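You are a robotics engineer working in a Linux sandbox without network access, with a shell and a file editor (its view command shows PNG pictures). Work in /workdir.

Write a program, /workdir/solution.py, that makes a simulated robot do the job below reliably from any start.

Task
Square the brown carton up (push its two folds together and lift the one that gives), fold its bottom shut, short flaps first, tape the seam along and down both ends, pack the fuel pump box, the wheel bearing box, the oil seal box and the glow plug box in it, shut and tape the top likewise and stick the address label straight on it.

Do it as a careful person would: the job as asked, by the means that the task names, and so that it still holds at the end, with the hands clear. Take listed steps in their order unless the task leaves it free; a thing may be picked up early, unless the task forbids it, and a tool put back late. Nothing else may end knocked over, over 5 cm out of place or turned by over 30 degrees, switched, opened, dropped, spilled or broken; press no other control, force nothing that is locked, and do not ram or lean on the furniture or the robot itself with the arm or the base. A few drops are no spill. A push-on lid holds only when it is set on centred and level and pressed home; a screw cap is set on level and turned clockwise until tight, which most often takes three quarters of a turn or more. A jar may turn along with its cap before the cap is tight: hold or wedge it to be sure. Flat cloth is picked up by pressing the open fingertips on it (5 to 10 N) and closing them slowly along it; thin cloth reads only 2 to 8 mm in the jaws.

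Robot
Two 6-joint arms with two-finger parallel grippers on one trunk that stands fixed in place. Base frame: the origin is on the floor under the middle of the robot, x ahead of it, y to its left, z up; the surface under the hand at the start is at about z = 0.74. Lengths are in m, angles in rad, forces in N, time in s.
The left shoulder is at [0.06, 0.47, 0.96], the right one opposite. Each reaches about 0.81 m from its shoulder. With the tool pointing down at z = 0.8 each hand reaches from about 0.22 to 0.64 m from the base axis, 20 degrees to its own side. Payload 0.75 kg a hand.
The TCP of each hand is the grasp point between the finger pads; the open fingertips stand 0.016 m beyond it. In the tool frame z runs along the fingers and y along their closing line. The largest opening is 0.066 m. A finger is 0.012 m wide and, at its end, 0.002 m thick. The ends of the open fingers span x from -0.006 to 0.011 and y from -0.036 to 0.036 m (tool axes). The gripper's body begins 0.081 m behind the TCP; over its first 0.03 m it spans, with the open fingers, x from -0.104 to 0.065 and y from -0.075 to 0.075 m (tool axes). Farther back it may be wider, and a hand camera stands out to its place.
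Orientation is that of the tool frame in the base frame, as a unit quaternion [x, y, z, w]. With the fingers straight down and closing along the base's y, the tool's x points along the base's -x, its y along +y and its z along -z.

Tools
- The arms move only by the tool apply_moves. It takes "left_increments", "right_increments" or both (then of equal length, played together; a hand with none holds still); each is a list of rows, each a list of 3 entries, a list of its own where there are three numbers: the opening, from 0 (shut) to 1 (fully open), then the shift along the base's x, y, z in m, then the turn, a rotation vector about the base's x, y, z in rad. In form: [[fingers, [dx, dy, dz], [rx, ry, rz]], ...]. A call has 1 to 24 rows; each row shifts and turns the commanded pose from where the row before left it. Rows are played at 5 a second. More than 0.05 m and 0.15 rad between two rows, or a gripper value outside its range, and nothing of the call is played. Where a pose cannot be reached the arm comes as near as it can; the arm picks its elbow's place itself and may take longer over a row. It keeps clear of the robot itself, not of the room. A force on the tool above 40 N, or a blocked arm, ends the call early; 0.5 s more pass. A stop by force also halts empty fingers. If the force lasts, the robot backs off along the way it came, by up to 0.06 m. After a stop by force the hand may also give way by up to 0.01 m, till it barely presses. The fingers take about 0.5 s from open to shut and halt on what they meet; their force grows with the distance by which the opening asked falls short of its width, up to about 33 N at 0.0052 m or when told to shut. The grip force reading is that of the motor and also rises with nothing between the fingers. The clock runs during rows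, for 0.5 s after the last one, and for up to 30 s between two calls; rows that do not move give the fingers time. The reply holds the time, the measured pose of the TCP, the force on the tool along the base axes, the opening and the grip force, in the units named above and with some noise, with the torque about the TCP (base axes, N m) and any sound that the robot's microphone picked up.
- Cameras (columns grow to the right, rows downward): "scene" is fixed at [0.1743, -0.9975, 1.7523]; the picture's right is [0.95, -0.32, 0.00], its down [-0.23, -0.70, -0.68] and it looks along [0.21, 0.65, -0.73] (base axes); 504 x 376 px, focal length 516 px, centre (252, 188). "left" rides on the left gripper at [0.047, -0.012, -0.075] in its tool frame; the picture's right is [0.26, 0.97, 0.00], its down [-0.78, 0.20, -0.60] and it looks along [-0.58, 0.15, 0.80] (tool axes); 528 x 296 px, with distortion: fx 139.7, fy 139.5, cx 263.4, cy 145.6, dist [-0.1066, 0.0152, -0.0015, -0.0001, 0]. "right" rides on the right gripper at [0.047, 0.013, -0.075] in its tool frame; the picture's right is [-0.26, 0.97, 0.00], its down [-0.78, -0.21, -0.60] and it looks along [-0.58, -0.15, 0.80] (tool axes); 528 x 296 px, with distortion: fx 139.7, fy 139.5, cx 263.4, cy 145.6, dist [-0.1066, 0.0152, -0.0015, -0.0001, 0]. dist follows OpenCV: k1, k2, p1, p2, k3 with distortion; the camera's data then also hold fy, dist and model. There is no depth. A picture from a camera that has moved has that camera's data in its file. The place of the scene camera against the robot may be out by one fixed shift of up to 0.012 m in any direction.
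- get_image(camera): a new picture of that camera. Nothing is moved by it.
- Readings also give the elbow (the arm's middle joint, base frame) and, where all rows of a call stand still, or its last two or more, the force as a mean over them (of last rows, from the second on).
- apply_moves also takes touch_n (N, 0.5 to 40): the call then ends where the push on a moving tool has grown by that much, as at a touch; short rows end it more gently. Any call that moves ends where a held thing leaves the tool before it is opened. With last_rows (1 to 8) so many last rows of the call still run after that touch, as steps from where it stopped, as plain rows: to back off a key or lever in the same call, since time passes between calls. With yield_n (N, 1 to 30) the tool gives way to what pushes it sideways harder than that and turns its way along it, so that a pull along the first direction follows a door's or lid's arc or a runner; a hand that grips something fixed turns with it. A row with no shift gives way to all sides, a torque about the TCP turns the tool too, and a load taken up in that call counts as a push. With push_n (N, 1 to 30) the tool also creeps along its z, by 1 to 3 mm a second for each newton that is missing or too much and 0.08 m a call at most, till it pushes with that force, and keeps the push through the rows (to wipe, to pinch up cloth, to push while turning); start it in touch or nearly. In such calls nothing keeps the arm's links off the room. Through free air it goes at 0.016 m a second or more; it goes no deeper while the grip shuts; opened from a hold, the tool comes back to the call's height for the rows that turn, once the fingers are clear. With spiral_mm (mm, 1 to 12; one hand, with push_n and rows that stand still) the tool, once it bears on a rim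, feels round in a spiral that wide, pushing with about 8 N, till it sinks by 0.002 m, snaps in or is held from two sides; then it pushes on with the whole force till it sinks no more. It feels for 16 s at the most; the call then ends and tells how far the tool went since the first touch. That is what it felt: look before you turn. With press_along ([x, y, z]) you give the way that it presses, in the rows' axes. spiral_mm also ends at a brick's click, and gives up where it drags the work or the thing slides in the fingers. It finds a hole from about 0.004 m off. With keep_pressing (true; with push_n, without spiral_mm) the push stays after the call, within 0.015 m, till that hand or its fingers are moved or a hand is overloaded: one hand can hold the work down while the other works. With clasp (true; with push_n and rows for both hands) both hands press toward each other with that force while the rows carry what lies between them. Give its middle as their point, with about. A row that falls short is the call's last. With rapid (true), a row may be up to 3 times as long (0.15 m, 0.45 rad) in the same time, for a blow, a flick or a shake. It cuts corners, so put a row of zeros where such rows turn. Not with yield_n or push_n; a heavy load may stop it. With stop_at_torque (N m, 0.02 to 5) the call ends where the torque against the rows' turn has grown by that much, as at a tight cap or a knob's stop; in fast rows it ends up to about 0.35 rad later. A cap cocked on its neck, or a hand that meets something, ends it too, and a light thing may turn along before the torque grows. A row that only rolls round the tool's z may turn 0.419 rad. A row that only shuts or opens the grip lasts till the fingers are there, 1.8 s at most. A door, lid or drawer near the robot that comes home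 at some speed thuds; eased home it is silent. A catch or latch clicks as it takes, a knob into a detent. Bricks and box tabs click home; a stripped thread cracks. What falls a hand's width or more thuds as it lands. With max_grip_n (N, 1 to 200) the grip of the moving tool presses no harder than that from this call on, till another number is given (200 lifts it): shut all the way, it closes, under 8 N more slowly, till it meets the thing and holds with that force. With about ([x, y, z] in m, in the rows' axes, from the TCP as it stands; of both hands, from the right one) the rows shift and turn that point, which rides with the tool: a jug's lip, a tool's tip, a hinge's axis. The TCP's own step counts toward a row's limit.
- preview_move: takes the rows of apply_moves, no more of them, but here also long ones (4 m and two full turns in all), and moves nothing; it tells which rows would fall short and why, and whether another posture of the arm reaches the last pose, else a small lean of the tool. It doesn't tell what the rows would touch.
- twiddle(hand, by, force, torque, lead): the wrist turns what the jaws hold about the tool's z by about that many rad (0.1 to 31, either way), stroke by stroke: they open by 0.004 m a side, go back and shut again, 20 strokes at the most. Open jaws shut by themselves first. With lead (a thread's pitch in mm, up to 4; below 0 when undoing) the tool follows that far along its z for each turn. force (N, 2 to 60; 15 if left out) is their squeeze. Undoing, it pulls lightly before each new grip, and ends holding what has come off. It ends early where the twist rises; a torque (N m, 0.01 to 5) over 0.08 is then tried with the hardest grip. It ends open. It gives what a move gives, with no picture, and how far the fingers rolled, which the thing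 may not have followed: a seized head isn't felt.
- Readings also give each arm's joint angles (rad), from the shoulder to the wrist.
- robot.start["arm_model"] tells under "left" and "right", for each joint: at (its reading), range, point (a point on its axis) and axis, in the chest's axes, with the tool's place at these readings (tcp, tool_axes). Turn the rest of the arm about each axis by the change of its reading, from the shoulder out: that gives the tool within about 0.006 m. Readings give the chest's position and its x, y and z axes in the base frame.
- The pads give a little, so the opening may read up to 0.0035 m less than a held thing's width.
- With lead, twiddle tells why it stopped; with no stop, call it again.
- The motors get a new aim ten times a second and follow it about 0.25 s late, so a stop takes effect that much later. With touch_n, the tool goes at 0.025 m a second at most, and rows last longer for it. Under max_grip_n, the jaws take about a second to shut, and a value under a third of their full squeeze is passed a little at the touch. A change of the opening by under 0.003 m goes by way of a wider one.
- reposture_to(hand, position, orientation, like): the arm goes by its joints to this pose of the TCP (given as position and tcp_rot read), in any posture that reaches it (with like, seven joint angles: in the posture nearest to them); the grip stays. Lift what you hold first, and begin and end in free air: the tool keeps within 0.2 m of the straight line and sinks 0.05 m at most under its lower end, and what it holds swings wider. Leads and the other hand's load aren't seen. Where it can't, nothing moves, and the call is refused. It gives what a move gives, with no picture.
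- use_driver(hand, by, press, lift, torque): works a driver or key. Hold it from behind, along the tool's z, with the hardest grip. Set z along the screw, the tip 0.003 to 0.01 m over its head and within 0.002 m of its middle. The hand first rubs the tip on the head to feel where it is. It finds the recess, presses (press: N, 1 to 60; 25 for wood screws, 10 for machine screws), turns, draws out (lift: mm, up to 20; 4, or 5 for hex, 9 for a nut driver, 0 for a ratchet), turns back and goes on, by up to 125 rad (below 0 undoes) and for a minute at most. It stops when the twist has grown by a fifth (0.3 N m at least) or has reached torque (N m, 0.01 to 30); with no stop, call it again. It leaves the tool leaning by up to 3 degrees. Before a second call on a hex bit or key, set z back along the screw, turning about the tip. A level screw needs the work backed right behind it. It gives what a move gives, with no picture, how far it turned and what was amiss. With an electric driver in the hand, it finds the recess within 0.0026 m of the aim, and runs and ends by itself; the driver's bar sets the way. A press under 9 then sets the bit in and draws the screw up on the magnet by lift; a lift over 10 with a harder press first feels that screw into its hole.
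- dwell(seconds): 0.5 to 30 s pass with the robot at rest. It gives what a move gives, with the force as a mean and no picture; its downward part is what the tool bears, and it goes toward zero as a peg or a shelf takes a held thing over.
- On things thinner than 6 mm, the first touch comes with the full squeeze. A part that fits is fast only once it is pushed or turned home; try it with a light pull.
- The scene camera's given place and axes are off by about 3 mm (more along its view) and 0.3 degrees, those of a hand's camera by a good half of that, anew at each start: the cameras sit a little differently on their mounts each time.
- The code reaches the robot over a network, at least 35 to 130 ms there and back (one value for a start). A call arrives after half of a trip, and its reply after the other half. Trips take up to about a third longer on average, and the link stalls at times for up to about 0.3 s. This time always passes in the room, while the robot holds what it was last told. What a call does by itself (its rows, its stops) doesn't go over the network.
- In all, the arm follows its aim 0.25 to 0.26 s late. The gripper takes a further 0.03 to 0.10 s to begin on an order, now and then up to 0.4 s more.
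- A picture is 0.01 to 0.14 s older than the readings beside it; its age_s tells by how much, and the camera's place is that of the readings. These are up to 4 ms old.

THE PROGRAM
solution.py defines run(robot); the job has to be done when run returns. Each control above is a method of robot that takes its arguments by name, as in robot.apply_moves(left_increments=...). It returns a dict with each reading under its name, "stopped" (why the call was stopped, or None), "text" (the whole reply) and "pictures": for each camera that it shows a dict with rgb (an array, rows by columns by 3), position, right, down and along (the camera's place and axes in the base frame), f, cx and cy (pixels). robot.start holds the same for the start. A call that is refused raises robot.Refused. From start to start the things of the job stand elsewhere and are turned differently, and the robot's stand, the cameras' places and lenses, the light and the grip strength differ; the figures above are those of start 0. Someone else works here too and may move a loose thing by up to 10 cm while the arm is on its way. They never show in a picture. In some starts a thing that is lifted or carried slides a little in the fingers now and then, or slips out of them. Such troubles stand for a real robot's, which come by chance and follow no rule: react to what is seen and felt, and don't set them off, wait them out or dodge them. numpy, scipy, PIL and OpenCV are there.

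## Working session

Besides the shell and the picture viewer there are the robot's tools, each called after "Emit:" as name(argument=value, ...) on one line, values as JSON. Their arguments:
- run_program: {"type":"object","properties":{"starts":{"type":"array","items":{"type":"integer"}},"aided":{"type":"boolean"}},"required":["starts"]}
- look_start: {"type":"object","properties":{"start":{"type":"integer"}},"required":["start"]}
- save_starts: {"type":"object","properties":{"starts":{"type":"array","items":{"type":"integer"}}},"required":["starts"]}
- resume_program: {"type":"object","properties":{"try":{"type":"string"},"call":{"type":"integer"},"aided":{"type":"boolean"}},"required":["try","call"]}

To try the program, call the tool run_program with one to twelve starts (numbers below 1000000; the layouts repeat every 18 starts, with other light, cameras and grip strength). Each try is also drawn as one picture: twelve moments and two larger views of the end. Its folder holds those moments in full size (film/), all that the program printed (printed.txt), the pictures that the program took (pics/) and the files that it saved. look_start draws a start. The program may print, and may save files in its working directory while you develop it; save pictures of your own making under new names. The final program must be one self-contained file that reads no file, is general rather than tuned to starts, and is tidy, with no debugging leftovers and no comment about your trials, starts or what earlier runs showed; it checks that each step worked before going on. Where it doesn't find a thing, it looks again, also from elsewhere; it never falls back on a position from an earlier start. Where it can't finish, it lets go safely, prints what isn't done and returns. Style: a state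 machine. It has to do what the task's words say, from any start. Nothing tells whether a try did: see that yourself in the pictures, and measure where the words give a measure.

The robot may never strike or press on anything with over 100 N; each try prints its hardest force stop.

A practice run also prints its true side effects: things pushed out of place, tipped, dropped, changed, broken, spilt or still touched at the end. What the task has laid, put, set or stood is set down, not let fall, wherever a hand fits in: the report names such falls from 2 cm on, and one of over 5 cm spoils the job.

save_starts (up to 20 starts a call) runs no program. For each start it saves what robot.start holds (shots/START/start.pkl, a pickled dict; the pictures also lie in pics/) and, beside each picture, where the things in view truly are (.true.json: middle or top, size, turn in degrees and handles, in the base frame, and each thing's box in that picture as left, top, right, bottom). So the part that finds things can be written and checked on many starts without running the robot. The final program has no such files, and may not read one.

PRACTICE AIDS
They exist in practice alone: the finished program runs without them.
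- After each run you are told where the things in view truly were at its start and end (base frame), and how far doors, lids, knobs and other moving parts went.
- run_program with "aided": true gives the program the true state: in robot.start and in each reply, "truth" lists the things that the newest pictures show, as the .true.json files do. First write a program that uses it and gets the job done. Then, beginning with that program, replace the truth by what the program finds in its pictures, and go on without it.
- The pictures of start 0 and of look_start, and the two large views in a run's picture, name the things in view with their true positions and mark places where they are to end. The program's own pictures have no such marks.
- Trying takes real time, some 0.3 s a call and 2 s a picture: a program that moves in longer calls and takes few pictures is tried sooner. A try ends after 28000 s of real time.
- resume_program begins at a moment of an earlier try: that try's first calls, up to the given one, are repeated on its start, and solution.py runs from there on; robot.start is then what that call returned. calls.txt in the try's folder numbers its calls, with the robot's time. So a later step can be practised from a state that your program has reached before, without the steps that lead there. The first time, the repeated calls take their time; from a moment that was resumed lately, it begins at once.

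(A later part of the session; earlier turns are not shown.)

```bash
cd /workdir; cat src/40_things.py
```

```text
# ---------------------------------------------------------------- the things of the job

BENCH = 0.74
WOOD = vec(1.39, 1, 0.67)                            # the bench's red and blue against its green
BOXES = {"fuel pump box": ("red", (0.085, 0.052, 0.04)),
         "wheel bearing box": ("blue", (0.056, 0.056, 0.024)),
         "oil seal box": ("green", (0.052, 0.052, 0.032)),
         "glow plug box": ("yellow", (0.095, 0.028, 0.028))}
BITE = 0.015                                         # how far the fingertips reach down a box's sides


def block_faces(frame, size):
    sides = (axes(frame) * size).T
    corner = place(frame) - sides.sum(0) / 2
    return np.array([(corner + sides[i] * k, sides[i - 1], sides[i - 2]) for i in range(3) for k in (0, 1)])


def block_edges(frame, size):
    sides = (axes(frame) * size).T
    corner = place(frame) - sides.sum(0) / 2
    return np.array([corner + sides[i - 1] * j + sides[i - 2] * k + np.outer((0, 1), sides[i])
                     for i in range(3) for j in (0, 1) for k in (0, 1)])


def distance_to(blocks):
    """A function that gives for points how far they are from the nearest block."""
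    views, halves = np.array([inv(b[0]) for b in blocks]), np.array([b[1] / 2 for b in blocks])

    def distance(points):
        over = np.abs(np.einsum("bij,nj->nbi", views[:, :3, :3], points) + views[:, :3, 3]) - halves
        return (norm(np.maximum(over, 0), axis=2) + np.minimum(over.max(2), 0)).min(1)

    return distance


def outline(corners):
    return np.stack([corners, np.roll(corners, -1, 0)], 1)


def circle(centre, radius, count=14):
    return outline(np.array([centre + heading(360 * k / count) * radius for k in range(count)]))


def patch(width, depth, centre=(0, 0), count=4):
    """Points all over a rectangle."""
    share = (np.arange(count) + 0.5) / count - 0.5
    return np.array([(a * width, b * depth) for a in share for b in share]) + centre


def border(width, depth, centre=(0, 0), count=5):
    """Points along the sides of a rectangle."""
    share = np.linspace(-0.5, 0.5, count)
    return np.array([(a * width, b * depth) for a in share for b in share if 0.5 in (abs(a), abs(b))]) + centre


class Thing(Unknown):
    """Something that stands on a level surface: its numbers are x, y and its turn.

    parts: middle and size of the blocks that cover it.
    probes: colour, height, points and weight of the spots by which it is recognised."""
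    symmetry, parts, probes = 360, (), ()

    def __init__(self, name):
        super().__init__(np.zeros(3))
        self.name, self.floor, self.found = name, BENCH, False

    def footing(self):
        return pose((*self.x[:2], self.floor), yawed(self.x[2]))

    def frame(self):
        return self.footing()

    def put(self, frame):
        self.x = vec(*place(frame)[:2], azimuth(frame[:3, 0]))

    def blocks(self):
        return [(self.frame() @ pose(centre), vec(*size)) for centre, size in self.parts]

    def edges(self):
        return np.concatenate([block_edges(*block) for block in self.blocks()])

    def faces(self):
        return np.concatenate([block_faces(*block) for block in self.blocks()])

    def likeness(self, shots, others):
        """From 0 to 1, how well the colours suit its present place."""
        match = 0
        for colour, height, points, weight in self.probes:
            points = apply(self.footing(), level(points, height))[None]
            match += weight * top_view(shots, colour, points, screened(shots, points, others)).mean()
        return np.clip(match, 0, 1)


class Box(Thing):
    def __init__(self, name):
        super().__init__(name)
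        self.lay(BOXES[name][1])

    def lay(self, size):
        """Sets the face on which it lies: its size along x, across the grip and upward."""
        colour = BOXES[self.name][0]
        self.size, self.parts = vec(*size), [((0, 0, size[2] / 2), size)]
        self.symmetry = 90 if size[0] == size[1] else 180
        self.probes = [(colour, size[2] * 0.7, patch(*size[:2]), 1.3),
                       (colour, size[2] * 0.7, border(size[0] + 0.024, size[1] + 0.024), -1.0)]

    def ways_to_lie(self):
        long, wide, high = BOXES[self.name][1]
        return [(long, wide, high), (high, wide, long)] + [(long, high, wide)] * (long > wide > high)

    def top(self):
        return self.floor + self.size[2]

    def grips(self, tilts, rolls, offsets=(0,)):
        """Frames of a hand that holds it across, in its own axes."""
        return [tip_at(heading(turn) * offset + Z * (self.size[2] - BITE), leaning(turn, tilt, roll))
                for tilt, turn, roll, offset in product(tilts, range(0, 360, self.symmetry), rolls, offsets)]


class FlatCarton(Thing):
    """x runs from the fold of the upper short wall to the other fold, y toward the top flaps."""
    parts = [((0, 0, 0.0045), (0.367, 0.2516, 0.009))]
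    probes = [("tan", 0.008, np.vstack([patch(0.33, 0.2), border(0.35, 0.23, count=8)]), 1.0),
              ("tan", 0.008, border(0.4, 0.28, count=8), -1.0)]

    def edges(self):
        top = outline(np.array([(-0.1835, -0.1258, 0.0065), (0.184, -0.1258, 0.014),
                                (0.184, 0.1258, 0.014), (-0.1835, 0.1258, 0.0065)]))
        slots = [[(x, k * 0.052, 0.01), (x, k * 0.123, 0.01)] for x in (-0.0375, -0.0313) for k in (1, -1)]
        return apply(self.frame(), np.concatenate([top, top * FLAT, slots]))

    def faces(self):
        return block_faces(self.frame() @ pose(Z * 0.003), vec(0.367, 0.25, 0.006))


class Feeder(Thing):
    """The label on its feeder. The origin lies under the label's middle; its free edge is at -y."""
    LABEL = vec(0.076, 0.114)
    HEIGHT = 0.075
    parts = [((0, 0.03, 0.036), (0.119, 0.106, 0.072)), ((0, 0, HEIGHT), (*LABEL, 0.001))]
    probes = [("white", HEIGHT, patch(*LABEL), 1.0), ("white", HEIGHT, border(0.1, 0.14), -1.0),
              ("dark", 0.07, np.vstack([patch(0.01, 0.06, (x, 0)) for x in (-0.05, 0.05)]), 0.3)]

    def edges(self):
        label = np.array([(i, j, 0) for i, j in ((1, 1), (1, -1), (-1, -1), (-1, 1))]) * (*self.LABEL, 0) / 2
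        casing = np.delete(block_edges(*self.blocks()[0]), 2, 0)
        return np.concatenate([casing, apply(self.frame(), outline(label + Z * self.HEIGHT))])


class Label(Thing):
    """The label where it lies flat."""
    symmetry, parts = 180, [((0, 0, 0), (*Feeder.LABEL, 0.001))]
    probes = [("white", 0.0, patch(*Feeder.LABEL), 1.3), ("white", 0.0, border(0.096, 0.134), -1.0)]
    CORNERS = level(np.array([(1, 1), (1, -1), (-1, -1), (-1, 1)]) * Feeder.LABEL / 2, 0)

    def edges(self):
        return apply(self.frame(), outline(self.CORNERS))


class HeldLabel(Label):
    """The label in the jaws. Its numbers: a shift across and along the fingers, a turn between them, its droop."""
    PINCH = 0.012                                    # how far the fingertips reach over its edge

    def __init__(self, arm):
        super().__init__("address label")
        self.arm, self.x = arm, vec(0, 0, 0, 10)

    def slip(self):
        """The frame that the tool would have if the label lay as it was meant to, in the tool's axes."""
        return pose((self.x[0], 0, self.x[1] + FINGERTIP), spin(Y * rad(self.x[2]))) @ pose(Z * -FINGERTIP)

    def frame(self):
        return (self.arm.frame @ self.slip() @ pose(Z * FINGERTIP, spin(X * rad(90 + self.x[3])))
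                @ pose(Y * (Feeder.LABEL[1] / 2 - self.PINCH)))


class Leaflet(Thing):
    """A sheet that leans back toward +y."""
    parts = [((0, 0.0126 * k, 0.022 + 0.044 * k), (0.42, 0.193 - 0.0252 * k, 0.044)) for k in range(6)]
    SHEET = np.array([(-0.21, -0.0965, 0), (0.21, -0.0965, 0), (0.21, 0.055, 0.262), (-0.21, 0.055, 0.262)])
    probes = [("white", 0.015, patch(0.41, 0, (0, -0.089), 6), 0.5),
              ("white", 0.13, patch(0.41, 0, (0, -0.021), 6), 0.5),
              ("brown", 0.0, patch(0.41, 0.02, (0, -0.115), 6), 0.5),
              ("white", 0.03, np.array([(-0.24, -0.08), (0.24, -0.08)]), -0.4)]

    def edges(self):
        return apply(self.frame(), outline(self.SHEET))

    def faces(self):
        a, b, _, d = apply(self.frame(), self.SHEET)
        return np.array([(a, b - a, d - a)])


class Gun(Thing):
    """The tape gun: x runs to its nose, the roller stands out toward -y, and it is meant to lie with z up."""
    HANDLE, ROLL, ROLLER = vec(-0.0865, -0.017, 0.029), vec(0.0378, 0.009, 0.029), vec(0.142, -0.051, 0.029)
    PLATE = level([(-0.036, 0.023), (0.07, 0.021), (0.15, -0.048), (0.14, -0.06), (-0.036, -0.034)], 0.0)
    RESTS = {0: (0, 0.029), 90: (7, 0.046), 180: (4, 0.027), -90: (21, 0.05)}    # side: its nose's rise, its height
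    parts = [(HANDLE, (0.129, 0.0215, 0.031)), (ROLL, (0.11, 0.11, 0.05)),
             ((0.125, -0.035, 0.029), (0.058, 0.056, 0.056))]
    probes = [("red", 0.04, patch(0.12, 0.014, HANDLE[:2]), 0.5),
              ("red", 0.054, patch(0.04, 0.04, ROLL[:2]), 0.4),
              ("orange", 0.053, circle(ROLL, 0.047)[:, 0, :2], 0.4),
              ("red", 0.04, border(0.15, 0.06, HANDLE[:2]), -0.4)]

    def __init__(self):
        super().__init__("tape gun")
        self.lay(0)

    def lay(self, side):
        """Sets the side on which it lies, as a turn about its length."""
        rise, height = self.RESTS[side]
        self.side = side
        self.rest = pose(Z * height, spin(-Y * rad(rise)) @ spin(X * rad(side))) @ pose(Z * -self.HANDLE[2])
        handle, tape = apply(self.rest, self.HANDLE), apply(self.rest, circle(self.ROLL, 0.047)[1:7, 0])
        self.probes = [("red", handle[2], patch(0.12, 0.014, handle[:2]), 0.8),
                       ("orange", tape[:, 2].mean(), tape[:, :2], 0.5),
                       ("red", handle[2], border(0.15, 0.08, handle[:2]), -0.4)] if side else Gun.probes

    def ways_to_lie(self):
        return list(self.RESTS)

    def frame(self):
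        return self.footing() @ self.rest

    def rims(self):
        """The height and radius of each circle that shows on the roll."""
        return [(0.024, 0.055), (0.024, 0.0377)] + [(-0.024, 0.055)] * bool(self.side)

    def edges(self):
        lines = [circle(self.ROLL + Z * height, radius) for height, radius in self.rims()]
        lines += [outline(self.PLATE)] * bool(self.side)
        return np.concatenate([block_edges(*self.blocks()[0]), apply(self.frame(), np.concatenate(lines))])

    def faces(self):
        solids = [self.blocks()[0], (self.frame() @ pose(self.ROLL), vec(0.085, 0.085, 0.046))]
        solids += [(self.frame() @ pose((0.027, -0.007, 0.002)), vec(0.126, 0.058, 0.001))] * bool(self.side)
        return np.concatenate([block_faces(*solid) for solid in solids])


class HeldGun(Gun):
    """The tape gun in the jaws. Its numbers are a shift of the grip and a turn about it."""
    GRIP = vec(-0.048, -0.017, 0.029)

    def __init__(self, arm, slant):
        super().__init__()
        self.arm, self.x = arm, vec(0, 0, 0, 0, slant + 5, 0)

    def hold(self):
        """Its frame in the tool's axes."""
        return pose(axes=spin(X * np.pi)) @ pose(self.x[:3], spin(rad(self.x[3:]))) @ pose(-self.GRIP)

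    def frame(self):
        return self.arm.frame @ self.hold()

    def rims(self):
        return super().rims() + [(-0.024, 0.055)]


LEFT, NEAR, RIGHT, FAR = range(4)
UPPER, LOWER = 0, 1
LENGTH, WIDTH, CARD, FLAP = 0.22, 0.15, 0.0035, 0.076
HINGES = vec(0.0505, 0.047, 0.0505, 0.047)
TOP = HINGES[LEFT] + CARD / 2                        # from the carton's middle to the outside of its shut flaps


class Carton(Unknown):
    """The carton as four hinged walls with eight flaps.

    Its x runs along the LEFT wall toward the NEAR one, its z toward the UPPER flaps.
    Numbers: a shift and a turn of its frame, the angle between LEFT and FAR, the flaps' angles."""
    name, floor = "carton", None

    def __init__(self, base, corner):
        super().__init__(np.r_[np.zeros(6), corner, np.zeros(8)])
        self.base, self.hanging = base, True

    def anchor(self):
        """What its shift and turn refer to: the rim of the flap by which it hangs, else its middle."""
        if not self.hanging:
            return np.eye(4)
        hinge = heading(self.x[6]) * WIDTH / 2 + Y * CARD / 2 + Z * HINGES[RIGHT]
        return pose(hinge, spin(X * rad(self.flaps[UPPER, RIGHT]))) @ pose(Z * FLAP)

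    def frame(self):
        return self.base @ pose(self.x[:3], spin(rad(self.x[3:6]))) @ inv(self.anchor())

    def put(self, frame):
        self.base, self.x[:6] = frame @ self.anchor(), 0

    @property
    def flaps(self):
        return self.x[7:].reshape(2, 4)

    def walls(self):
        """For each wall its middle, its direction, its outward normal and its length."""
        frame, slant = self.frame(), heading(self.x[6])
        along = np.array([X, slant, -X, -slant]) @ axes(frame).T
        out = np.cross(along, frame[:3, 2])
        lengths = vec(LENGTH, WIDTH, LENGTH, WIDTH)
        middles = place(frame) + np.roll(along * lengths[:, None], 1, 0) / 2 + out * CARD / 2
        return middles, along, out, lengths

    def flap_point(self, wall, reach=FLAP, along=0.0, angle=None, end=UPPER):
        middles, directions, out, _ = self.walls()
        up = self.frame()[:3, 2] * (1 - 2 * end)
        angle = rad(self.flaps[end, wall] if angle is None else angle)
        return (middles[wall] + directions[wall] * along + up * HINGES[wall]
                + (up * np.cos(angle) - out[wall] * np.sin(angle)) * reach)

    def near(self, wall, inward, height, along=0.0):
        """A point given from the middle of an UPPER flap's hinge."""
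        _, directions, out, _ = self.walls()
        return self.flap_point(wall, 0) - out[wall] * inward + Z * height + directions[wall] * along

    def faces(self):
        middles, along, out, lengths = self.walls()
        up, angles = self.frame()[:3, 2], rad(self.flaps)[..., None]
        full, narrow = along * (lengths[:, None] + CARD), along * (lengths[:, None] - 0.004)
        faces = [np.stack([middles - full / 2 - np.outer(HINGES, up), full, np.outer(HINGES, up) * 2], 1)]
        for end, way in enumerate((up, -up)):
            reach = (way * np.cos(angles[end]) - out * np.sin(angles[end])) * FLAP
            faces.append(np.stack([middles - narrow / 2 + np.outer(HINGES, way), narrow, reach], 1))
        return np.concatenate(faces)

    def edges(self):
        """Four wall corners, then for each flap its hinge, its two sides and its rim."""
        corner, a, b = self.faces().swapaxes(0, 1)
        sides = [(corner, corner + a), (corner, corner + b), (corner + a, corner + a + b), (corner + b, corner + a + b)]
        sides = np.array(sides).transpose(2, 0, 1, 3)
        return np.concatenate([sides[:4, 1], sides[4:].reshape(-1, 2, 3)])

    def blocks(self):
        corner, a, b = self.faces().swapaxes(0, 1)
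        frames = [pose(c + (p + q) / 2, np.column_stack([unit(p), unit(q), unit(np.cross(p, q))]))
                  for c, p, q in zip(corner, a, b)]
        return [(frame, vec(norm(p), norm(q), 0.008)) for frame, p, q in zip(frames, a, b)]


def screened(shots, grid, things):
    """For each picture, the points of a grid that the carton hides."""
    faces = [thing.faces() for thing in things if isinstance(thing, Carton)]
    return np.array([hidden(place(shot.frame()), grid.reshape(-1, 3), faces[0]).reshape(grid.shape[:-1]) if faces
                     else np.zeros(grid.shape[:-1], bool) for shot in shots])


def top_view(shots, colour, grid, unseen):
    """How much of a colour the pictures show at each point of a grid."""
    values, seen = np.array([shot.look_at(shot.colour(colour), grid) for shot in shots], np.float32).swapaxes(0, 1)
    seen *= ~unseen
    return ((values * seen).sum(0) + 0.05) / (seen.sum(0) + 0.2)


def white_balance(shots):
    """Gains that give the bench its usual colour in the pictures of one camera."""
    grid = level(patch(0.4, 0.7, (0.52, -0.25), 30), BENCH)[None]
    colours = np.vstack([values[seen] for values, seen in (shot.look_at(shot.smooth, grid) for shot in shots)]) + 1
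    darker = colours[colours.sum(1) <= np.median(colours.sum(1))]
    return np.clip(WOOD / np.median(darker / darker[:, 1:2], 0), 0.7, 1.4)


def bench_edge(shots):
    """The x of the bench's near edge."""
    x, y = np.meshgrid(np.arange(0.12, 0.4, 0.003), np.linspace(-0.5, 0.15, 60))
    grid = np.dstack([x, y, np.full_like(x, BENCH)])
    values, seen = np.array([shot.look_at(shot.colour("brown"), grid) for shot in shots], float).swapaxes(0, 1)
    return x[0, np.argmax(np.cumsum(((0.45 - values) * seen).sum((0, 1))))]


def sightings(thing, shots, others, centre, radius, cell=0.004):
    """For each turn of a thing, the place where its colours suit best, the best first."""
    steps = np.arange(-radius - 0.25, radius + 0.25, cell)
    x, y = np.meshgrid(centre[0] + steps[(centre[0] + steps > 0.05) & (centre[0] + steps < 1.0)], centre[1] + steps)
    unseen = screened(shots, np.dstack([x, y, np.full_like(x, thing.floor + thing.probes[0][1])]), others)
    views = [top_view(shots, colour, np.dstack([x, y, np.full_like(x, thing.floor + height)]), unseen)
             for colour, height, _, _ in thing.probes]
    allowed = (np.hypot(x - centre[0], y - centre[1]) < radius) & (x > 0.2) & (x < 0.92)
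    for frame, size in (block for other in others if other.floor == thing.floor for block in other.blocks()):
        local = apply(inv(frame), np.dstack([x, y, x]))
        allowed &= (np.abs(local[..., :2]) > size[:2] / 2 + min(thing.parts[0][1][:2]) * 0.4).any(2)
    found = []
    for turn in np.arange(0, thing.symmetry, 6.0):
        match = 0
        for view, (_, _, points, weight) in zip(views, thing.probes):
            cells = np.rint(points @ yawed(turn)[:2, :2].T / cell).astype(int)
            half = np.abs(cells).max()
            kernel = np.zeros((2 * half + 1,) * 2, np.float32)
            np.add.at(kernel, (cells[:, 1] + half, cells[:, 0] + half), weight / len(cells))
            match = match + cv2.filter2D(view, -1, kernel, borderType=cv2.BORDER_REPLICATE)
        best = np.argmax(np.where(allowed, match, -9))
        found.append((float(match.flat[best]), vec(x.flat[best], y.flat[best], turn)))
    return sorted(found, key=lambda sighting: -sighting[0])


def locate(thing, shots, others=(), centre=(0.5, -0.15), radius=0.62):
    """Finds a thing by its colours and lays it on its edges. Tells whether it was found."""
    before, small, starts, trials = thing.x.copy(), isinstance(thing, Box), [], []
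    for match, x in sightings(thing, shots, others, centre, radius):
        apart = all(abs(wrap(x[2] - other[2], thing.symmetry)) > (20 if small else 100) for other, _ in starts)
        if match > 0.25 and apart and len(starts) < 5:
            starts.append((x, 1.0))
    for x, doubt in starts + ([(before, 0.4)] if thing.found else []):
        thing.x = x.copy()
        thing.believe(vec(0.01, 0.01, 8 if small else 4) * doubt)
        quality = fit([thing], shots, [thing], (16, 8) if small else (10,), others).quality()
        trials.append((quality * thing.likeness(shots, others) ** 0.25, thing.x.copy()))
    thing.quality, x = max(trials, key=first, default=(0, before))
    thing.x = x if thing.quality > 0.33 else before
    return thing.quality > 0.33


def locate_fallen(thing, shots, others, floors=(BENCH,)):
    """Finds a thing on whichever side, and on whichever of the floors, it has come to lie."""
    trials = []
    for way, thing.floor in product(thing.ways_to_lie(), floors):
        thing.lay(way)
        locate(thing, shots, others)
        trials.append((thing.quality, way, thing.floor, thing.x.copy()))
    thing.quality, way, thing.floor, thing.x = max(trials, key=first)
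    thing.lay(way)
    return thing.quality > 0.33


def calibrate(rig, things, shots):
    """Finds the things, and with them the errors of the joints' readings and of the cameras' mounts."""
    for camera, gains in rig.gains.items():
        gains[:] = white_balance([shot for shot in shots if (shot.side or "scene") == camera])
    log('   gains',*[fm(g,2) for g in rig.gains.values()]) #DEV
    carton, scene = things[0], [shot for shot in shots if not shot.side]
    hands = [shot for shot in shots if shot.side]
    carton.found = locate(carton, scene) or locate(carton, hands)
    if not carton.found:
        raise Trouble("the flat carton is not in sight")
    carton.believe(vec(0.012, 0.012, 1))
    for arm in rig.arms:
        fit([carton], [shot for shot in hands if shot.side == arm.side], [carton, arm.offsets], (26, 12))
    plays, offsets = [shot.play for shot in hands], [arm.offsets for arm in rig.arms]
    fit([carton], hands, [carton, *offsets], (14,))
    fit([carton], scene, [rig.mounts["scene"]], (14,))
    for thing in things[1:]:
        thing.found = locate(thing, shots, [other for other in things if other.found and other is not thing])
    known = [thing for thing in things if thing.found]
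    for thing in known:
        thing.believe(vec(0.02, 0.02, 5))
    fit(known, shots, [*known, *offsets], (8,))
    for _ in range(3):
        fit(known, shots, [*known, *offsets, *plays, *rig.mounts.values()], ())
```

```bash
cd /workdir; cat src/50_motion.py
```

```text
# ---------------------------------------------------------------- moving

STIFFNESS = vec(115, 240, 240, 75, 150, 30)          # N m / rad
FRICTION = rad(vec(0.27, 0.62, 0.45, 0.22, 0.25, 0.25))
UNBORNE = (4.9, 4.0, 3.0)                            # weight that sags elbow, wrist and tool
STAND = (pose((-0.11, 0, 0.6)), vec(0.56, 1.4, 0.47))


class Arm:
    """One arm, in true coordinates: its readings corrected by the calibration."""

    def __init__(self, rig, side):
        self.rig, self.side = rig, side
        self.offsets = Unknown(np.zeros(6), rad(vec(1.2, 0.6, 0.6, 2.5, 1.8, 1.8)))
        self.trend, self.trim, self.friction = np.zeros(6), np.zeros(6), FRICTION
        self.grip = 1.0
        self.short = False                           # a move has fallen short, so the command is not known
        self.cargo = np.zeros((0, 4))                # balls that cover what is held, tool axes
        self.loads = {}                              # name: (force on the hand, point in tool axes)

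    def read(self, reply):
        self.read_q = np.delete(reply[self.side + "_joint angles"], 2)
        self.width = reply[self.side + "_gripper_width"]
        self.force, self.torque = (np.array(reply[self.side + name]) for name in ("_contact_force", "_torque"))

    def rest(self):
        """Takes the place where the arm is as its aim."""
        self.aim_q, self.command = self.q, forward(self.side, self.read_q)
        self.loads.pop("press", None)

    @property
    def q(self):
        return self.read_q + self.offsets.x

    @property
    def frame(self):
        return forward(self.side, self.q)

    @property
    def aim(self):
        return forward(self.side, self.aim_q)

    def lag(self, direction):
        """How far the hand stays behind its aim."""
        return (place(self.aim) - place(self.frame)) @ direction

    def astray(self):
        shift, swing = difference(self.frame, self.aim)
        return norm(shift) > 0.025 or norm(swing) > 0.12

    def take(self, points, radius):
        """Notes that the hand now carries something that balls round these points cover."""
        self.cargo = np.column_stack([apply(inv(self.frame), points), np.full(len(points), radius)])

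    def release(self, opening):
        self.cargo, self.loads = self.cargo[:0], {}
        self.fingers(opening)

    def balls(self, q, width=None):
        held = np.column_stack([apply(forward(self.side, q), self.cargo[:, :3]), self.cargo[:, 3]])
        return np.vstack([body(self.side, q, self.width if width is None else width), held])

    def order(self, q):
        """The command under which the soft joints come to rest at these angles."""
        self.trend = np.clip(self.trend + (q - self.aim_q) / rad(0.25), -1, 1)
        self.aim_q = q
        tool, points, lines = chain(self.side, q)
        forces = [(-Z * weight, point, joints)
                  for weight, point, joints in zip(UNBORNE, (points[2], points[3], place(tool)), (2, 3, 6))]
        forces += [(force, apply(tool, point), 6) for force, point in self.loads.values()]
        torque = sum((lines * np.cross(point - points, force)).sum(1) * (np.arange(6) < joints)
                     for force, point, joints in forces)
        return forward(self.side, q - self.offsets.x - torque / STIFFNESS + self.friction * self.trend + self.trim)

    def move(self, *frames, speed=0.1):
        self.rig.move({self: frames}, speed)

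    def shift(self, shift, speed=0.1):
        self.move(shifted(self.aim, shift), speed=speed)

    def fingers(self, opening):
        self.grip = opening
        self.rig.play({self: [self.aim_q] * 2})

    def squeeze(self, force):
        """Limits the grip's force from now on."""
        self.rig.call([self], self.rig.robot.apply_moves, max_grip_n=force,
                      **{self.side + "_increments": [[self.grip, [0, 0, 0], [0, 0, 0]]] * 3})

    def settle(self, along=None, tolerance=0.0012):
        """Trims the command till the arm is where it is meant to be, or so along one free direction."""
        force = self.force
        for _ in range(4):
            shift, swing = difference(self.frame, self.aim)
            if along is not None:
                shift, swing = along * (shift @ along), np.zeros(3)
            if norm(shift) < tolerance and norm(swing) < 0.015 or norm(self.force - force) > 15 or self.short:
                return
            _, points, lines = chain(self.side, self.q)
            rates = np.vstack([np.cross(lines, place(self.frame) - points).T, lines.T * 0.1])
            error = np.linalg.solve(rates.T @ rates + 1e-4 * np.eye(6), rates.T @ np.r_[shift, swing * 0.1])
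            error = np.clip(0.85 * error, -0.02, 0.02)
            self.trend = np.where(error * self.trend < -rad(0.12), -self.trend * 0.6, self.trend)
            friction = np.clip(self.friction + 0.4 * error * self.trend, 0.5 * FRICTION, 1.6 * FRICTION)
            self.trim += error - (friction - self.friction) * self.trend
            self.friction = friction
            self.rig.play({self: [self.aim_q]})

    def feel(self, direction, limit, force=4.0, step=0.003):
        """Steps on till something pushes back; tells whether it did."""
        self.shift(direction * step)
        free, lag = min(-self.force @ direction, 3.0), self.lag(direction)
        for _ in range(int(limit / step)):
            if -self.force @ direction > free + force or self.lag(direction) > lag + 0.012:
                return True
            self.shift(direction * step)
        return False

    def touch(self, direction, limit, what, force=4.0):
        if not self.feel(direction, limit, force):
            raise Trouble(f"the {self.side} hand did not meet {what}")

    def straddle(self, frame, height, what):
        """Lowers the open fingers round something; if one lands on its top, tries a little to either side."""
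        for aside in (0, 0.003, -0.003):
            self.move(raised(frame, height) @ pose(Y * aside))
            self.settle()
            self.move(frame @ pose(Y * aside), speed=0.05)
            log('   straddle',what,aside,'%.1f'%(self.lag(-Z)*1000)) #DEV
            if self.lag(-Z) < 0.008 or self.short:
                self.settle()
                return
        raise Trouble(f"the {self.side} hand does not get round {what}")

    def press(self, force, point=None, aim=None):
        """From now on the hand pushes with this force where it is aimed, with its fingertips or another point."""
        self.rig.send({self: self.pressing(force, point, aim)})

    def pressing(self, force, point=None, aim=None):
        """The commands that build up a push."""
        before, tips = self.loads.get("press", (np.zeros(3), Z * FINGERTIP))
        goal = self.aim_q if aim is None else posture_near(self.side, aim, self.aim_q)
        frames = []
        for push, q in list(zip(np.linspace(before, -force, 4), np.linspace(self.aim_q, goal, 4)))[1:]:
            self.loads["press"] = (push, tips if point is None else point)
            frames.append(self.order(q))
        return frames

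    def let_up(self, shift):
        """Ends a push and moves away."""
        if "press" in self.loads:
            self.press(np.zeros(3))
            del self.loads["press"]
        self.shift(shift)

    def check_down(self, what):
        """Checks that a push has brought the hand as low as it was aimed."""
        log('   down?',self.side,what,mm(place(self.frame)-place(self.aim))) #DEV
        if self.lag(-Z) > 0.014:
            raise Trouble(f"{what} does not go down")

    def back_off(self):
        """Draws the hand back from wherever a step has left it. It keeps hold only of what it carries."""
        self.loads.pop("press", None)
        self.trim, self.short = np.zeros(6), False
        self.rig.play({self: [self.q]})
        if not len(self.cargo) or self.width < 0.0006:
            self.release(min(self.width / OPENING + 0.25, 1.0))
        back = Z * 0.03 if len(self.cargo) else -self.aim[:3, 2] * 0.03 + Z * 0.01
        for shift in (back, back, Z * 0.04):
            with suppress(Trouble):
                self.shift(shift, speed=0.06)
        self.reposture(self.aim_q)

    def posture_for(self, frames, wrist=0):
        """The best posture in which to begin straight moves through the frames, and its merit.

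        wrist: the side to which the wrist has to bend, if that matters; a load keeps it on its side."""
        wrist = wrist or self.aim_q[4] * len(self.cargo)

        def merit(q):
            flip = q[4] * self.aim_q[4] < 0
            room = leeway_along(self.side, q, frames[1:]) if q[4] * wrist >= 0 else -1
            return room if room < 0.03 else 1 + min(room, 0.3) - 0.01 * np.abs(q - self.aim_q).sum() - 0.05 * flip

        return max(((q, merit(q)) for q in postures(self.side, frames[0])), key=lambda c: c[1], default=(None, -1))

    def gap_to_stand(self, frame):
        """As the robot reckons it, from its own readings."""
        balls = body(self.side, posture_near(self.side, frame, self.aim_q) - self.offsets.x, self.grip * OPENING)
        return (distance_to([STAND])(balls[:, :3]) - balls[:, 3]).min()

    def choose(self, plans):
        """Of several lists of frames, the one that the arm reaches best with room round its hand."""
        gaps = self.surroundings()

        def merit(frames):
            q, merit = self.posture_for(frames)
            if merit < 1:
                return merit - 9
            gap = min(gaps(posture_near(self.side, frame, q))[0][:BULK].min() for frame in frames)
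            return merit + 20 * min(gap, 0.02)

        return max(plans, key=merit)

    def ease(self, thing, width):
        """A function that rates, up to 1, how well the hand can come down to a frame at a thing."""
        gaps = self.surroundings(thing)

        def rating(frame):
            found = [postures(self.side, step)[:1] for step in (frame, raised(frame, 0.07))]
            free = min(leeway(q[0]) if q and q[0][4] > 0 else 0.0 for q in found) / 0.3
            if free < 0.2:
                return 0.0
            gap = gaps(found[0][0], width)[0]
            return min(free, gap[:BULK].min() / 0.025, gap[BULK:].min() / 0.008, 1.0)

        return rating

    def travel(self, *frames, wrist=0):
        """Goes round all obstacles to the first frame, ready to pass through the others."""
        goal, merit = self.posture_for(frames, wrist)
        if merit < 0.03:
            raise Trouble(f"the {self.side} arm does not reach {place(frames[0]).round(2)}")
        self.trim, self.friction = np.zeros(6), FRICTION
        if self.short:
            self.reposture(self.aim_q)
        pace = 0.6 if len(self.cargo) else 1.0
        for q in self.route(self.aim_q, goal):
            shift = norm(place(forward(self.side, q)) - place(self.aim))
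            count = int(max(shift / 0.035, np.abs(q - self.aim_q).max() / 0.11) / pace) + 2
            line = np.linspace(self.aim_q, q, count)
            while len(line) > 1:
                bent = np.abs(line[:, 4]) > 0.13                 # a straight wrist is passed by the joints
                if bent[0] and bent[1]:
                    count = np.cumprod(bent).sum()
                    self.rig.play({self: line[1:count]})
                else:
                    count = min(np.cumprod(~bent[1:]).sum() + 2, 10, len(line))
                    self.reposture(line[count - 1])
                line = line[count - 1:]

    def reposture(self, q):
        self.command, self.short = self.order(q), False
        self.rig.call([self], self.rig.robot.reposture_to, hand=self.side, position=place(self.command).tolist(),
                      orientation=Rotation.from_matrix(axes(self.command)).as_quat().tolist(),
                      like=np.insert(q - self.offsets.x, 2, 0).tolist())

    def surroundings(self, *ignored):
        """A function that gives, for a posture, the gap round each ball of the arm."""
        distance = distance_to([STAND] + self.rig.obstacles(*ignored))
        other = self.rig.left if self is self.rig.right else self.rig.right
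        theirs = other.balls(other.q)

        def gaps(q, width=None):
            places, radii = np.hsplit(self.balls(q, width), [3])
            arm = (norm(places[:, None] - theirs[:, :3], axis=2) - theirs[:, 3]).min(1) - 0.01
            return np.min([distance(places), arm, places[:, 2] - BENCH], 0) - radii[:, 0], places

        return gaps

    def route(self, start, goal, margin=0.035):
        """Postures between which straight moves of the joints keep clear of everything."""
        gaps = self.surroundings()
        ends = [gaps(start), gaps(goal)]

        def clear(q):
            gap, places = gaps(q)
            needed = np.min([np.minimum(g.min() + 0.2 * norm(places - p, axis=1), g + 0.02) for g, p in ends], 0)
            return (gap > np.minimum(needed, margin) - 0.004).all()

        def joined(a, b):
            line = np.linspace(a, b, int((np.abs(b - a) * vec(50, 50, 40, 15, 20, 12)).max()) + 3)
            return all(clear(q) for q in line[np.argsort(np.arange(len(line)) % 6, kind="stable")])

        def length(*path):
            return norm(np.diff(path, axis=0) * vec(3, 3, 2, 1, 1, 0.6), axis=1).sum()

        if joined(start, goal):
            return [goal]
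        random, pools = np.random.default_rng(0), ([start], [goal])
        for spread in (0.15, 0.25, 0.35, 0.5, 0.7, 0.9):
            for pool, a, b in zip(pools, (start, goal), (goal, start)):
                for _ in range(40):
                    q = a + (b - a) * random.random() ** 2 * 0.7
                    q += (random.normal(size=6) * vec(0.7, 0.7, 0.7, 1, 1, 1) - vec(0, 0.6, 0.3, 0, 0, 0)) * spread
                    if leeway(q) > 0.13 and q[4] * a[4] > 0 and joined(a, q):
                        pool.append(q)
            pairs = sorted(((a, b) for a in pools[0] for b in pools[1]), key=lambda p: length(start, *p, goal))
            for a, b in pairs[:100] + pairs[100::len(pairs) // 150 + 1]:
                if joined(a, b):
                    return [q for q in (a, b) if q is not start and q is not goal] + [goal]
        if margin > 0.02:
            return self.route(start, goal, margin - 0.01)
        raise Trouble(f"no free way for the {self.side} arm")


class Rig:
    """The robot: two arms and three cameras."""

    def __init__(self, robot, obstacles):
        self.robot, self.obstacles = robot, obstacles
        self.left, self.right = self.arms = Arm(self, "left"), Arm(self, "right")
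        self.mounts = {"scene": Unknown(np.zeros(6), vec(0.007, 0.007, 0.008, 0.005, 0.005, 0.005)),
                       "left": Unknown(np.zeros(6), vec(0.0012, 0.0012, 0.002, 0.003, 0.003, 0.003)),
                       "right": Unknown(np.zeros(6), vec(0.0012, 0.0012, 0.002, 0.003, 0.003, 0.003))}
        self.gains = {camera: np.ones(3) for camera in self.mounts}
        self.sounds = [] #DEV
        self.read(robot.start)
        for arm in self.arms:
            arm.rest()

    def read(self, reply):
        for arm in self.arms:
            arm.read(reply)
        self.sounds += re.findall(r"\w+", " ".join(re.findall(r"heard: (.*)", reply["text"]))) #DEV

    def shot(self, camera, picture=None):
        picture = picture or self.robot.get_image(camera=camera)["pictures"][camera]
        balls = np.vstack([body(arm.side, arm.q, arm.width) for arm in self.arms])
        return Shot(picture, self.mounts[camera], self.gains[camera], balls, getattr(self, camera, None))

    def move(self, paths, speed=0.1):
        """Straight moves through frames; the hands pass their frames in step."""
        joints = {arm: [arm.aim_q] for arm in paths}
        for frames in zip(*paths.values()):
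            lasts = [forward(arm.side, joints[arm][-1]) for arm in paths]
            count = max(len(between(a, b, speed / 5, min(speed, 0.12))) for a, b in zip(lasts, frames))
            for arm, last, frame in zip(paths, lasts, frames):
                shift, swing = difference(last, frame)
                for share in np.arange(1, count + 1) / count:
                    step = pose(place(last) + shift * share, spin(swing * share) @ axes(last))
                    q = posture_near(arm.side, step, joints[arm][-1])
                    if q is None or (q < LIMITS[0]).any() or (q > LIMITS[1]).any():
                        raise Trouble(f"the {arm.side} arm does not reach {place(step).round(2)}")
                    joints[arm].append(q)
        self.play({arm: line[1:] for arm, line in joints.items()})

    def play(self, joints):
        self.send({arm: [arm.order(q) for q in line] for arm, line in joints.items()})

    def send(self, commands):
        rows = {arm.side + "_increments": [] for arm in commands}
        for frames in zip(*commands.values()):
            steps = [difference(arm.command, frame) for arm, frame in zip(commands, frames)]
            count = int(max(max(norm(shift) / 0.049, norm(swing) / 0.148) for shift, swing in steps)) + 1
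            for arm, frame, (shift, swing), line in zip(commands, frames, steps, rows.values()):
                line += [[float(arm.grip), (shift / count).tolist(), (swing / count).tolist()]] * count
                arm.command = frame
        for start in range(0, len(line), 24):
            self.call(commands, self.robot.apply_moves, **{name: line[start:start + 24] for name, line in rows.items()})

    def call(self, arms, control, **arguments):
        """Gives the robot an order that moves some arms, and checks that it was carried out in full."""
        try:
            reply = control(**arguments)
            self.read(reply)
            for arm in arms:
                arm.short |= f"{arm.side} hand out of reach" in reply["text"]
            fault = reply["stopped"] or any(arm.short and arm.astray() for arm in arms) and "out of reach"
        except self.robot.Refused as refusal:
            fault = f"refused: {refusal}"
        if fault:
            for arm in arms:
                arm.rest()
            raise Trouble(f"a move was cut short ({fault})")
```

```bash
cd /workdir; cat src/60_job.py src/65_pack.py
```

```text
# ---------------------------------------------------------------- the job

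def tip_at(point, tool):
    """The frame that has the middle of the fingertips at a point."""
    return pose(point - tool[:, 2] * FINGERTIP, tool)


def lower_tip_at(point, tool, opening):
    """The frame that has the lower one of the open fingertips at a point."""
    return tip_at(point + tool[:, 1] * np.sign(tool[2, 1]) * opening * OPENING / 2, tool)


def raised(frame, height):
    return shifted(frame, Z * height)


def carton_axes(turn, rise):
    """The carton's axes with its length along an azimuth and its UPPER flaps raised out of the level."""
    return yawed(turn) @ spin(X * rad(90 - rise))


def into_flap(carton, slant):
    """Tool axes for a pinch on an UPPER long flap, from the carton's axes."""
    along, across, up = carton.T
    return facing(pointing(-up * np.cos(rad(slant)) - along * np.sin(rad(slant)), across), -along)


SURVEY = {"right": [((0.38, -0.50, 0.98), (0, 0, 0)), ((0.44, -0.42, 0.93), (-40, 15, 0))],
          "left": [((0.38, 0.16, 0.98), (0, 0, 0)), ((0.30, 0.22, 0.92), (-20, 30, 0)),
                   ((0.38, 0.02, 0.94), (-60, 40, 0)), ((0.36, 0.0, 1.0), (-70, 45, -90)),
                   ((0.40, 0.08, 0.92), (-90, 0, 0))],
          "right again": [((0.40, -0.22, 1.02), (0, 0, 0)), ((0.38, -0.04, 0.93), (30, 10, 0)),
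                          ((0.34, -0.14, 0.94), (60, 45, 0)), ((0.42, -0.28, 0.98), (150, 15, 0)),
                          ((0.30, -0.32, 0.94), (20, 35, 0))]}
LOOKOUTS = {"left": np.array([(0.38, 0.22, 0.97), (0.36, 0.03, 1.0), (0.52, 0.2, 1.0)]),
            "right": np.array([(0.36, -0.48, 0.98), (0.52, -0.4, 1.02), (0.4, -0.2, 1.04)])}
HANDOVER = vec(0.36, 0.0)              # where both hands reach the bench
HOOK = vec(0.012, -0.1258, 0)          # where, on the flat carton, a finger first meets its rim
SHOWN = pose((0.31, -0.2, 1.07), into_flap(carton_axes(-135, 50), 25))
COURSE = 150                           # the azimuth of the carton's length while it is worked on
ROLLER = 0.012                         # the radius of the tape gun's roller
BRIM = BENCH + 2 * HINGES[NEAR]        # nothing in the carton may stand higher
PACKING = 10                           # the hand's tilt toward the end of the carton that it fills
SPRUNG = vec(50, 80, 50, 80)           # the flaps' angles when they were shut but are let go untaped
CREASING = 3                           # seconds for which a flap is held bent
VISITS = {"survey": 2, "pack": 40, "take_gun": 12, "recover": 14}        # how often a state may come up; else 6
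RESUME = {"stand_up": "fold_short", "lay_label": "take_label", "press_label": "check_label"}
SEALING = ("fold_long", "shut", "take_gun", "tape", "put_gun_back", "check_tape")
UNSEEN = [(pose((0.5, 0, 0.77)), vec(0.7, 1.6, 0.1)), (pose((0.72, -0.2, 0.87)), vec(0.3, 0.8, 0.28))]


class Job:
    """The state machine. Each state is a method that does a step, checks it and names the next."""

    def __init__(self, robot):
        self.rig = Rig(robot, self.obstacles)
        self.left, self.right = self.rig.arms
        self.flat, self.gun, self.leaflet = FlatCarton("brown carton"), Gun(), Leaflet("leaflet")
        self.feeder, self.boxes = Feeder("address label"), [Box(name) for name in BOXES]
        self.things = [self.flat, self.gun, self.leaflet, self.feeder, *self.boxes]
        self.carton, self.upright, self.in_hand, self.packed, self.seams = None, False, set(), [], 0
        self.visits, self.failed, self.borrowed = Counter(), None, None

    def standing(self, *ignored):
        """Everything that stands about and is not in a hand."""
        things = [thing for thing in self.things if thing.found] + [self.carton] * bool(self.carton)
        return [thing for thing in things if thing not in self.in_hand and thing not in ignored]

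    def obstacles(self, *ignored):
        return [block for thing in self.standing(*ignored) for block in thing.blocks()] or UNSEEN

    def park(self, arm):
        """Takes an arm aside, to where it least hides the middle of the bench from the scene camera."""
        def hiding(frame):
            q, merit = arm.posture_for([frame])
            balls = body(arm.side, q, OPENING) if merit > 1 else np.array([[*self.eye, 1.0]])
            lines = np.linspace(self.eye, np.column_stack([patch(0.3, 0.5, (0.42, -0.1)), np.full(16, 0.82)]), 40)
            return (norm(lines[:, :, None] - balls[:, :3], axis=3) < balls[:, 3] + 0.02).any((0, 2)).sum()

        side = -SIDES[arm.side]
        places = [(0.36, 0.27, 1.03), (0.33, 0.45, 1.03), (0.3, 0.62, 1.03), (0.45, 0.35, 1.08)]
        frames = [pose((x, y * side, z), leaning(azimuth(vec(x, y * side, 0) - SHOULDERS[arm.side]), 10))
                  for x, y, z in places]
        if min(norm(place(frame) - place(arm.aim)) for frame in frames) > 0.01:
            arm.travel(min(frames, key=hiding))

    def look(self, *cameras):
        return [self.rig.shot(camera) for camera in cameras]

    def room(self, *ignored):
        """A function that gives for points how far they are from the things on the bench."""
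        return distance_to(self.obstacles(*ignored))

    def find_again(self, thing, *cameras):
        """Looks where a thing is now, from elsewhere too if need be; tells how far it is from where it was."""
        before, shots = thing.x.copy(), self.look(*cameras)
        if not locate(thing, shots, self.standing(thing), before, 0.13):
            self.search(thing)
            return np.inf
        thing.x[2] = before[2] + wrap(thing.x[2] - before[2], thing.symmetry)
        return norm(thing.x[:2] - before[:2])

    def still_there(self, thing, *cameras):
        """Looks at a thing till two looks agree; tells whether it has stayed near where it was."""
        before = thing.x.copy()
        for _ in range(6):
            change = self.find_again(thing, *cameras)
            if change < 0.002 or change == np.inf:
                break
        return change < 0.002 and norm(thing.x[:2] - before[:2]) < 0.012 and abs(thing.x[2] - before[2]) < 12

    def roam(self):
        """Pictures from all over the bench, by the hands that are free and at last by the scene camera."""
        self.visits["roam"] += 1
        for arm in (arm for arm in self.rig.arms if not arm.loads and not len(arm.cargo)):
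            arm.grip = 1.0
            for where in LOOKOUTS[arm.side] + heading(137 * self.visits["roam"]) * 0.03:
                with suppress(Trouble):
                    arm.travel(pose(where, leaning(azimuth(where - SHOULDERS[arm.side]), 10)))
                    yield self.rig.shot(arm.side)
            self.park(arm)
        yield self.rig.shot("scene")

    def search(self, thing):
        for _ in range(2):
            if locate(thing, list(self.roam()), self.standing(thing)):
                thing.found = True
                return
        raise Trouble(f"the {thing.name} is not in sight")

    def drag(self, arm, thing, grip, goal):
        """Slides a thing over the bench with the fingertips pressed on its top."""
        arm.travel(raised(thing.frame() @ grip, 0.1), thing.frame() @ grip, goal @ grip)
        if not self.still_there(thing, arm.side, "scene"):
            return
        arm.move(raised(thing.frame() @ grip, 0.01))
        arm.settle()
        arm.touch(-Z, 0.025, f"the {thing.name}")
        arm.press(-Z * 4 + unit(place(goal) - place(thing.frame()) + Z * 1e-9) * FLAT * 3)
        arm.move(raised(goal @ grip, place(arm.aim)[2] - place(goal @ grip)[2]), speed=0.05)
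        arm.let_up(Z * 0.12)
        thing.put(goal)
        self.find_again(thing, arm.side, "scene")

    def follow(self, shots, shift=0.008, turn=2.5, corner=0.0, flaps=0.0):
        """Lays the carton's model on new pictures; the numbers tell how far it may be out."""
        carton, trials = self.carton, []
        free = (vec(1, 0.3, 0.8), vec(0.4, 1, 0.4)) if carton.hanging else (FLAT, Z)
        spread = np.r_[free[0] * shift, free[1] * turn, corner, np.broadcast_to(flaps, 4), np.zeros(4)]
        plays, others = [shot.play for shot in shots if shot.side], self.standing(carton)
        carton.put(carton.frame())
        before = carton.x.copy()
        for doubt, reaches in ((1, (14, 8)), (3, (30, 14, 8))):
            carton.x = before.copy()
            carton.believe(spread * doubt)
            fit([carton], shots, [carton], reaches, others)
            quality = fit([carton], shots, [carton, *plays], (), others).quality()
            trials.append((quality - 0.015 * doubt, quality, carton.x.copy()))
            if quality > 0.385:
                break
        _, carton.quality, carton.x = max(trials, key=first)
        if len(trials) > 1: log('   wide',['%.2f'%t[1] for t in trials]) #DEV

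    def survey(self):
        rig, start = self.rig, self.rig.robot.start["pictures"]
        self.eye = np.array(start["scene"]["position"])
        shots = [rig.shot("scene", start["scene"])]
        for name, views in SURVEY.items():
            arm = getattr(self, name.split()[0])
            arm.reposture(arm.aim_q)
            for where, how in views:
                arm.travel(pose(where, leaning(*how)))
                shots.append(rig.shot(arm.side))
            if name != "right":
                self.park(arm)
        shots.append(rig.shot("scene"))
        calibrate(rig, self.things, shots)
        self.edge = bench_edge([shots[0], shots[-1]])
        for arm in rig.arms:
            arm.aim_q = arm.q
        for thing in self.things:
            if not thing.found:
                self.search(thing)
        self.left_end = max(thing.x[1] for thing in self.things)
        return "lay_out"

    # -------- packing

    def berth(self, box):
        """The right hand's frame for a box in the carton: two stacks, one at either end."""
        frame, order = self.carton.frame(), self.boxes.index(box)
        for side in (1, -1) if order < 2 else (-1, 1):
            course = frame[:3, 0] * side
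            spot = pose((place(frame) + course * (0.046 if order == 1 else 0.05)) * FLAT, yawed(azimuth(course)))
            under = apply(spot, level(patch(*box.size[:2]), 0))
            floor = max([BENCH + 2 * CARD] + [other.top() for other in self.packed
                                              if distance_to(other.blocks())(under + Z * other.top()).min() < 0.001])
            if floor + box.size[2] < BRIM:
                return tip_at(place(spot) + Z * (floor + box.size[2] - BITE), leaning(azimuth(course), PACKING, 180))
        raise Trouble(f"no room for the {box.name} in the carton")

    def picks(self, box, frame, ease):
        """Merit, arm and grip for each way to lift a box from a place, the best first."""
        standing = box.size[2] > box.size[0]
        tilts, offsets = ((35, 45, 55), [0]) if standing else ((0, 15, 30, 40), (0, 0.016, -0.016))
        grips = box.grips(tilts, (0, 180), offsets)
        picks = [(ease[arm](frame @ grip) - 5 * norm(place(grip)[:2]), arm, grip) for arm in ease for grip in grips]
        return sorted((pick for pick in picks if pick[0] > 0.1), key=first, reverse=True)

    def spots(self, box, keep_clear=()):
        """Free places on the bench for a box, the nearest first."""
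        room, rim = self.room(box), level(border(max(box.size[0], box.size[2]), box.size[1]), 0.015)
        for point in sorted(patch(0.4, 1.1, (0.46, -0.21), 35), key=lambda point: norm(point - box.x[:2])):
            on_bench = point[0] > self.edge + 0.055 and point[1] < self.left_end
            if on_bench and all(norm(point - other) > 0.18 for other in keep_clear):
                spots = [pose((*point, BENCH), yawed(turn)) for turn in range(0, box.symmetry, 30)]
                yield from (spot for spot in spots if room(apply(spot, rim)).min() > 0.015)

    def next_hop(self, box, keep_clear=()):
        """The arm, its grip on a box and the box's next frame on the bench, or no frame if it can go right in.

        keep_clear: the box is only to get away from these points."""
        right, ease = self.right, {arm: arm.ease(box, OPENING) for arm in self.rig.arms}
        goals, turns = [box.grips([PACKING], [180]), box.grips((20, 30, 40), [0])], [np.eye(4)]
        merit, grip = max(((ease[right](box.frame() @ grip), grip) for grip in goals[0]), key=first)
        if box.size[2] > box.size[0]:
            goals, turns = [[]], [pose(Z * box.size[0] / 2, spin(Y * rad(angle))) @ pose(Z * -box.size[2] / 2)
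                                  for angle in (90, -90)]
        elif keep_clear:
            goals = [[]]
        elif merit > 0.4:
            return right, grip, None
        picks = self.picks(box, box.frame(), ease)
        for onward in goals * bool(picks):
            best = (0.1, None)
            for spot in self.spots(box, keep_clear):
                limit = max((ease[right](spot @ grip) for grip in onward), default=1) - 0.4
                for (merit, arm, grip), turn in product(picks, turns):
                    if min(merit, limit) > best[0]:
                        hop = min(merit, limit, ease[arm](spot @ turn @ grip)), (arm, grip, spot @ turn)
                        best = max(best, hop, key=first)
                if best[0] > 0.5:
                    break
            if best[1]:
                return best[1]

    def draw_near(self, box):
        """Drags a box that no hand can lift to where one can. Tells whether there was a way to."""
        start, room = box.frame(), self.room(box)
        ease = {arm: arm.ease(box, OPENING) for arm in self.rig.arms}
        if self.picks(box, start, ease):
            return False
        touches = []
        for arm in self.rig.arms:
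            rating, toward = arm.ease(box, 0), azimuth(place(start) - SHOULDERS[arm.side]) - box.x[2]
            for turn, tilt, roll in product((0, 15, -15, 30, -30), (15, 30, 38, 45), (0, 90, -90)):
                grip = tip_at(Z * box.size[2], leaning(toward + turn, tilt, roll))
                touches.append((rating(start @ grip), rating, arm, grip))
        touches = sorted(touches, key=first)[-12:]
        rim = apply(start, level(border(*box.size[:2]), 0.015))
        for way in (heading(toward) * length for length in np.arange(0.04, 0.2, 0.02) for toward in range(0, 360, 30)):
            goal = shifted(start, way)
            free = min(room(rim + way * share).min() for share in np.linspace(0.1, 1, 10)) > 0.008
            if free and goal[0, 3] > self.edge + 0.055 and any(pick[0] > 0.5 for pick in self.picks(box, goal, ease)):
                merit, arm, grip = max(((min(merit, rating(goal @ grip)), arm, grip)
                                        for merit, rating, arm, grip in touches), key=first)
                if merit > 0.3:
                    log('   drag',box.name,arm.side,mm(way),'tilt%.0f'%deg(np.arccos(-grip[2,2])),merit) #DEV
                    arm.fingers(0.0)
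                    self.drag(arm, box, grip, goal)
                    return True
        return False

    def pick(self, arm, box, grip):
        """Lifts a box off the bench. Tells whether it was still where it had been seen."""
        arm.travel(raised(box.frame() @ grip, 0.07), box.frame() @ grip, wrist=1)
        if not self.still_there(box, arm.side):
            return False
        arm.move(raised(box.frame() @ grip, 0.028))
        arm.settle()
        if not self.still_there(box, arm.side):
            return False
        arm.straddle(box.frame() @ grip, 0.023, f"the {box.name}")
        arm.fingers(0.0)
        self.in_hand.add(box)
        arm.take(apply(box.frame(), level(patch(*box.size[:2], count=3), box.size[2] / 2)), box.size[2] * 0.6)
        arm.shift(Z * 0.04, speed=0.06)
        self.check_hold(arm, box)
        return True

    def check_hold(self, arm, box):
        if not -0.005 < arm.width - box.size[1] < 0.003:
            raise Trouble(f"the {box.name} is not in the {arm.side} hand")

    def set_down(self, arm, box, grip, goal, floor=BENCH):
        arm.move(raised(goal, 0.008), speed=0.06)
        arm.settle(Z, 0.002)
        self.check_hold(arm, box)
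        arm.feel(-Z, 0.016, force=3)
        frame = arm.frame @ inv(grip)
        if frame[2, 2] < 0.5:
            frame = pose(apply(frame, Z * box.size[2] / 2) * FLAT, yawed(azimuth(frame[:3, 1]) - 90))
            box.lay(box.size[::-1])
        box.put(frame)
        box.floor = floor
        arm.release(min((box.size[1] + 0.014) / OPENING, 1.0))
        self.in_hand.remove(box)

    def pack(self):
        """Takes the next box a step on: into the carton, or to where the right hand can take it from."""
        waiting = [box for box in self.boxes if box not in self.packed]
        if not waiting:
            return "fold_short"
        for arm in self.rig.arms:
            arm.grip = 1.0
            self.park(arm)
        box, hop, busy = waiting[0], self.next_hop(waiting[0]), [waiting[0].x[:2], HANDOVER]
        if not hop and self.draw_near(box):
            return "pack"
        for gap, other in sorted(((norm(other.x[:2] - busy, axis=1).min(), other) for other in waiting[1:]), key=first):
            if not hop and gap < 0.16:
                box, hop = other, self.next_hop(other, busy)
        if not hop:
            raise Trouble(f"no way to bring the {waiting[0].name} to the carton")
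        arm, grip, spot = hop
        log('   hop',box.name,arm.side,'tilt%.0f'%deg(np.arccos(-grip[2,2])),spot is not None and mm(place(spot))) #DEV
        if not self.pick(arm, box, grip):
            return "pack"
        if spot is None:
            self.stow(box, grip)
        else:
            arm.travel(raised(spot @ grip, 0.04), spot @ grip)
            self.set_down(arm, box, grip, spot @ grip)
            arm.shift(Z * 0.07)
            self.find_again(box, arm.side)
        return "pack"

    def stow(self, box, grip):
        right = self.right
        right.travel(raised(self.berth(box), 0.19), self.berth(box))
        self.follow(self.look("right", "left", "scene"), corner=1, flaps=2)
        right.move(raised(self.berth(box), 0.1))
        right.settle()
        self.set_down(right, box, grip, self.berth(box), (self.berth(box) @ inv(grip))[2, 3])
        right.shift(Z * 0.03, speed=0.05)
        right.move(raised(self.berth(box), 0.16))
        shots = self.look("right")
        self.follow(shots + self.look("scene"), corner=1, flaps=2)
        if not locate(box, shots, [self.carton], box.x, 0.03):
            self.in_hand.add(box)
            raise Trouble(f"the {box.name} is not seen in its place in the carton")
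        log('   packed',box.name,terr(box),'%.2f'%box.quality,mm(apply(inv(self.carton.frame()),place(box.frame())))) #DEV
        self.packed.append(box)

    def find_fallen(self, box, shots):
        """Finds a box that is not where it was meant to be: on the bench, or else in the carton."""
        if not locate_fallen(box, shots, self.standing(box), [BENCH] + [other.top() for other in self.packed]):
            raise Trouble(f"the {box.name} is not in sight")
        inside = (np.abs(apply(inv(self.carton.frame()), place(box.frame()))[:2]) < (LENGTH / 2, WIDTH / 2)).all()
        if inside and box.top() < BRIM:
            self.packed.append(box)
        self.in_hand.remove(box)
```

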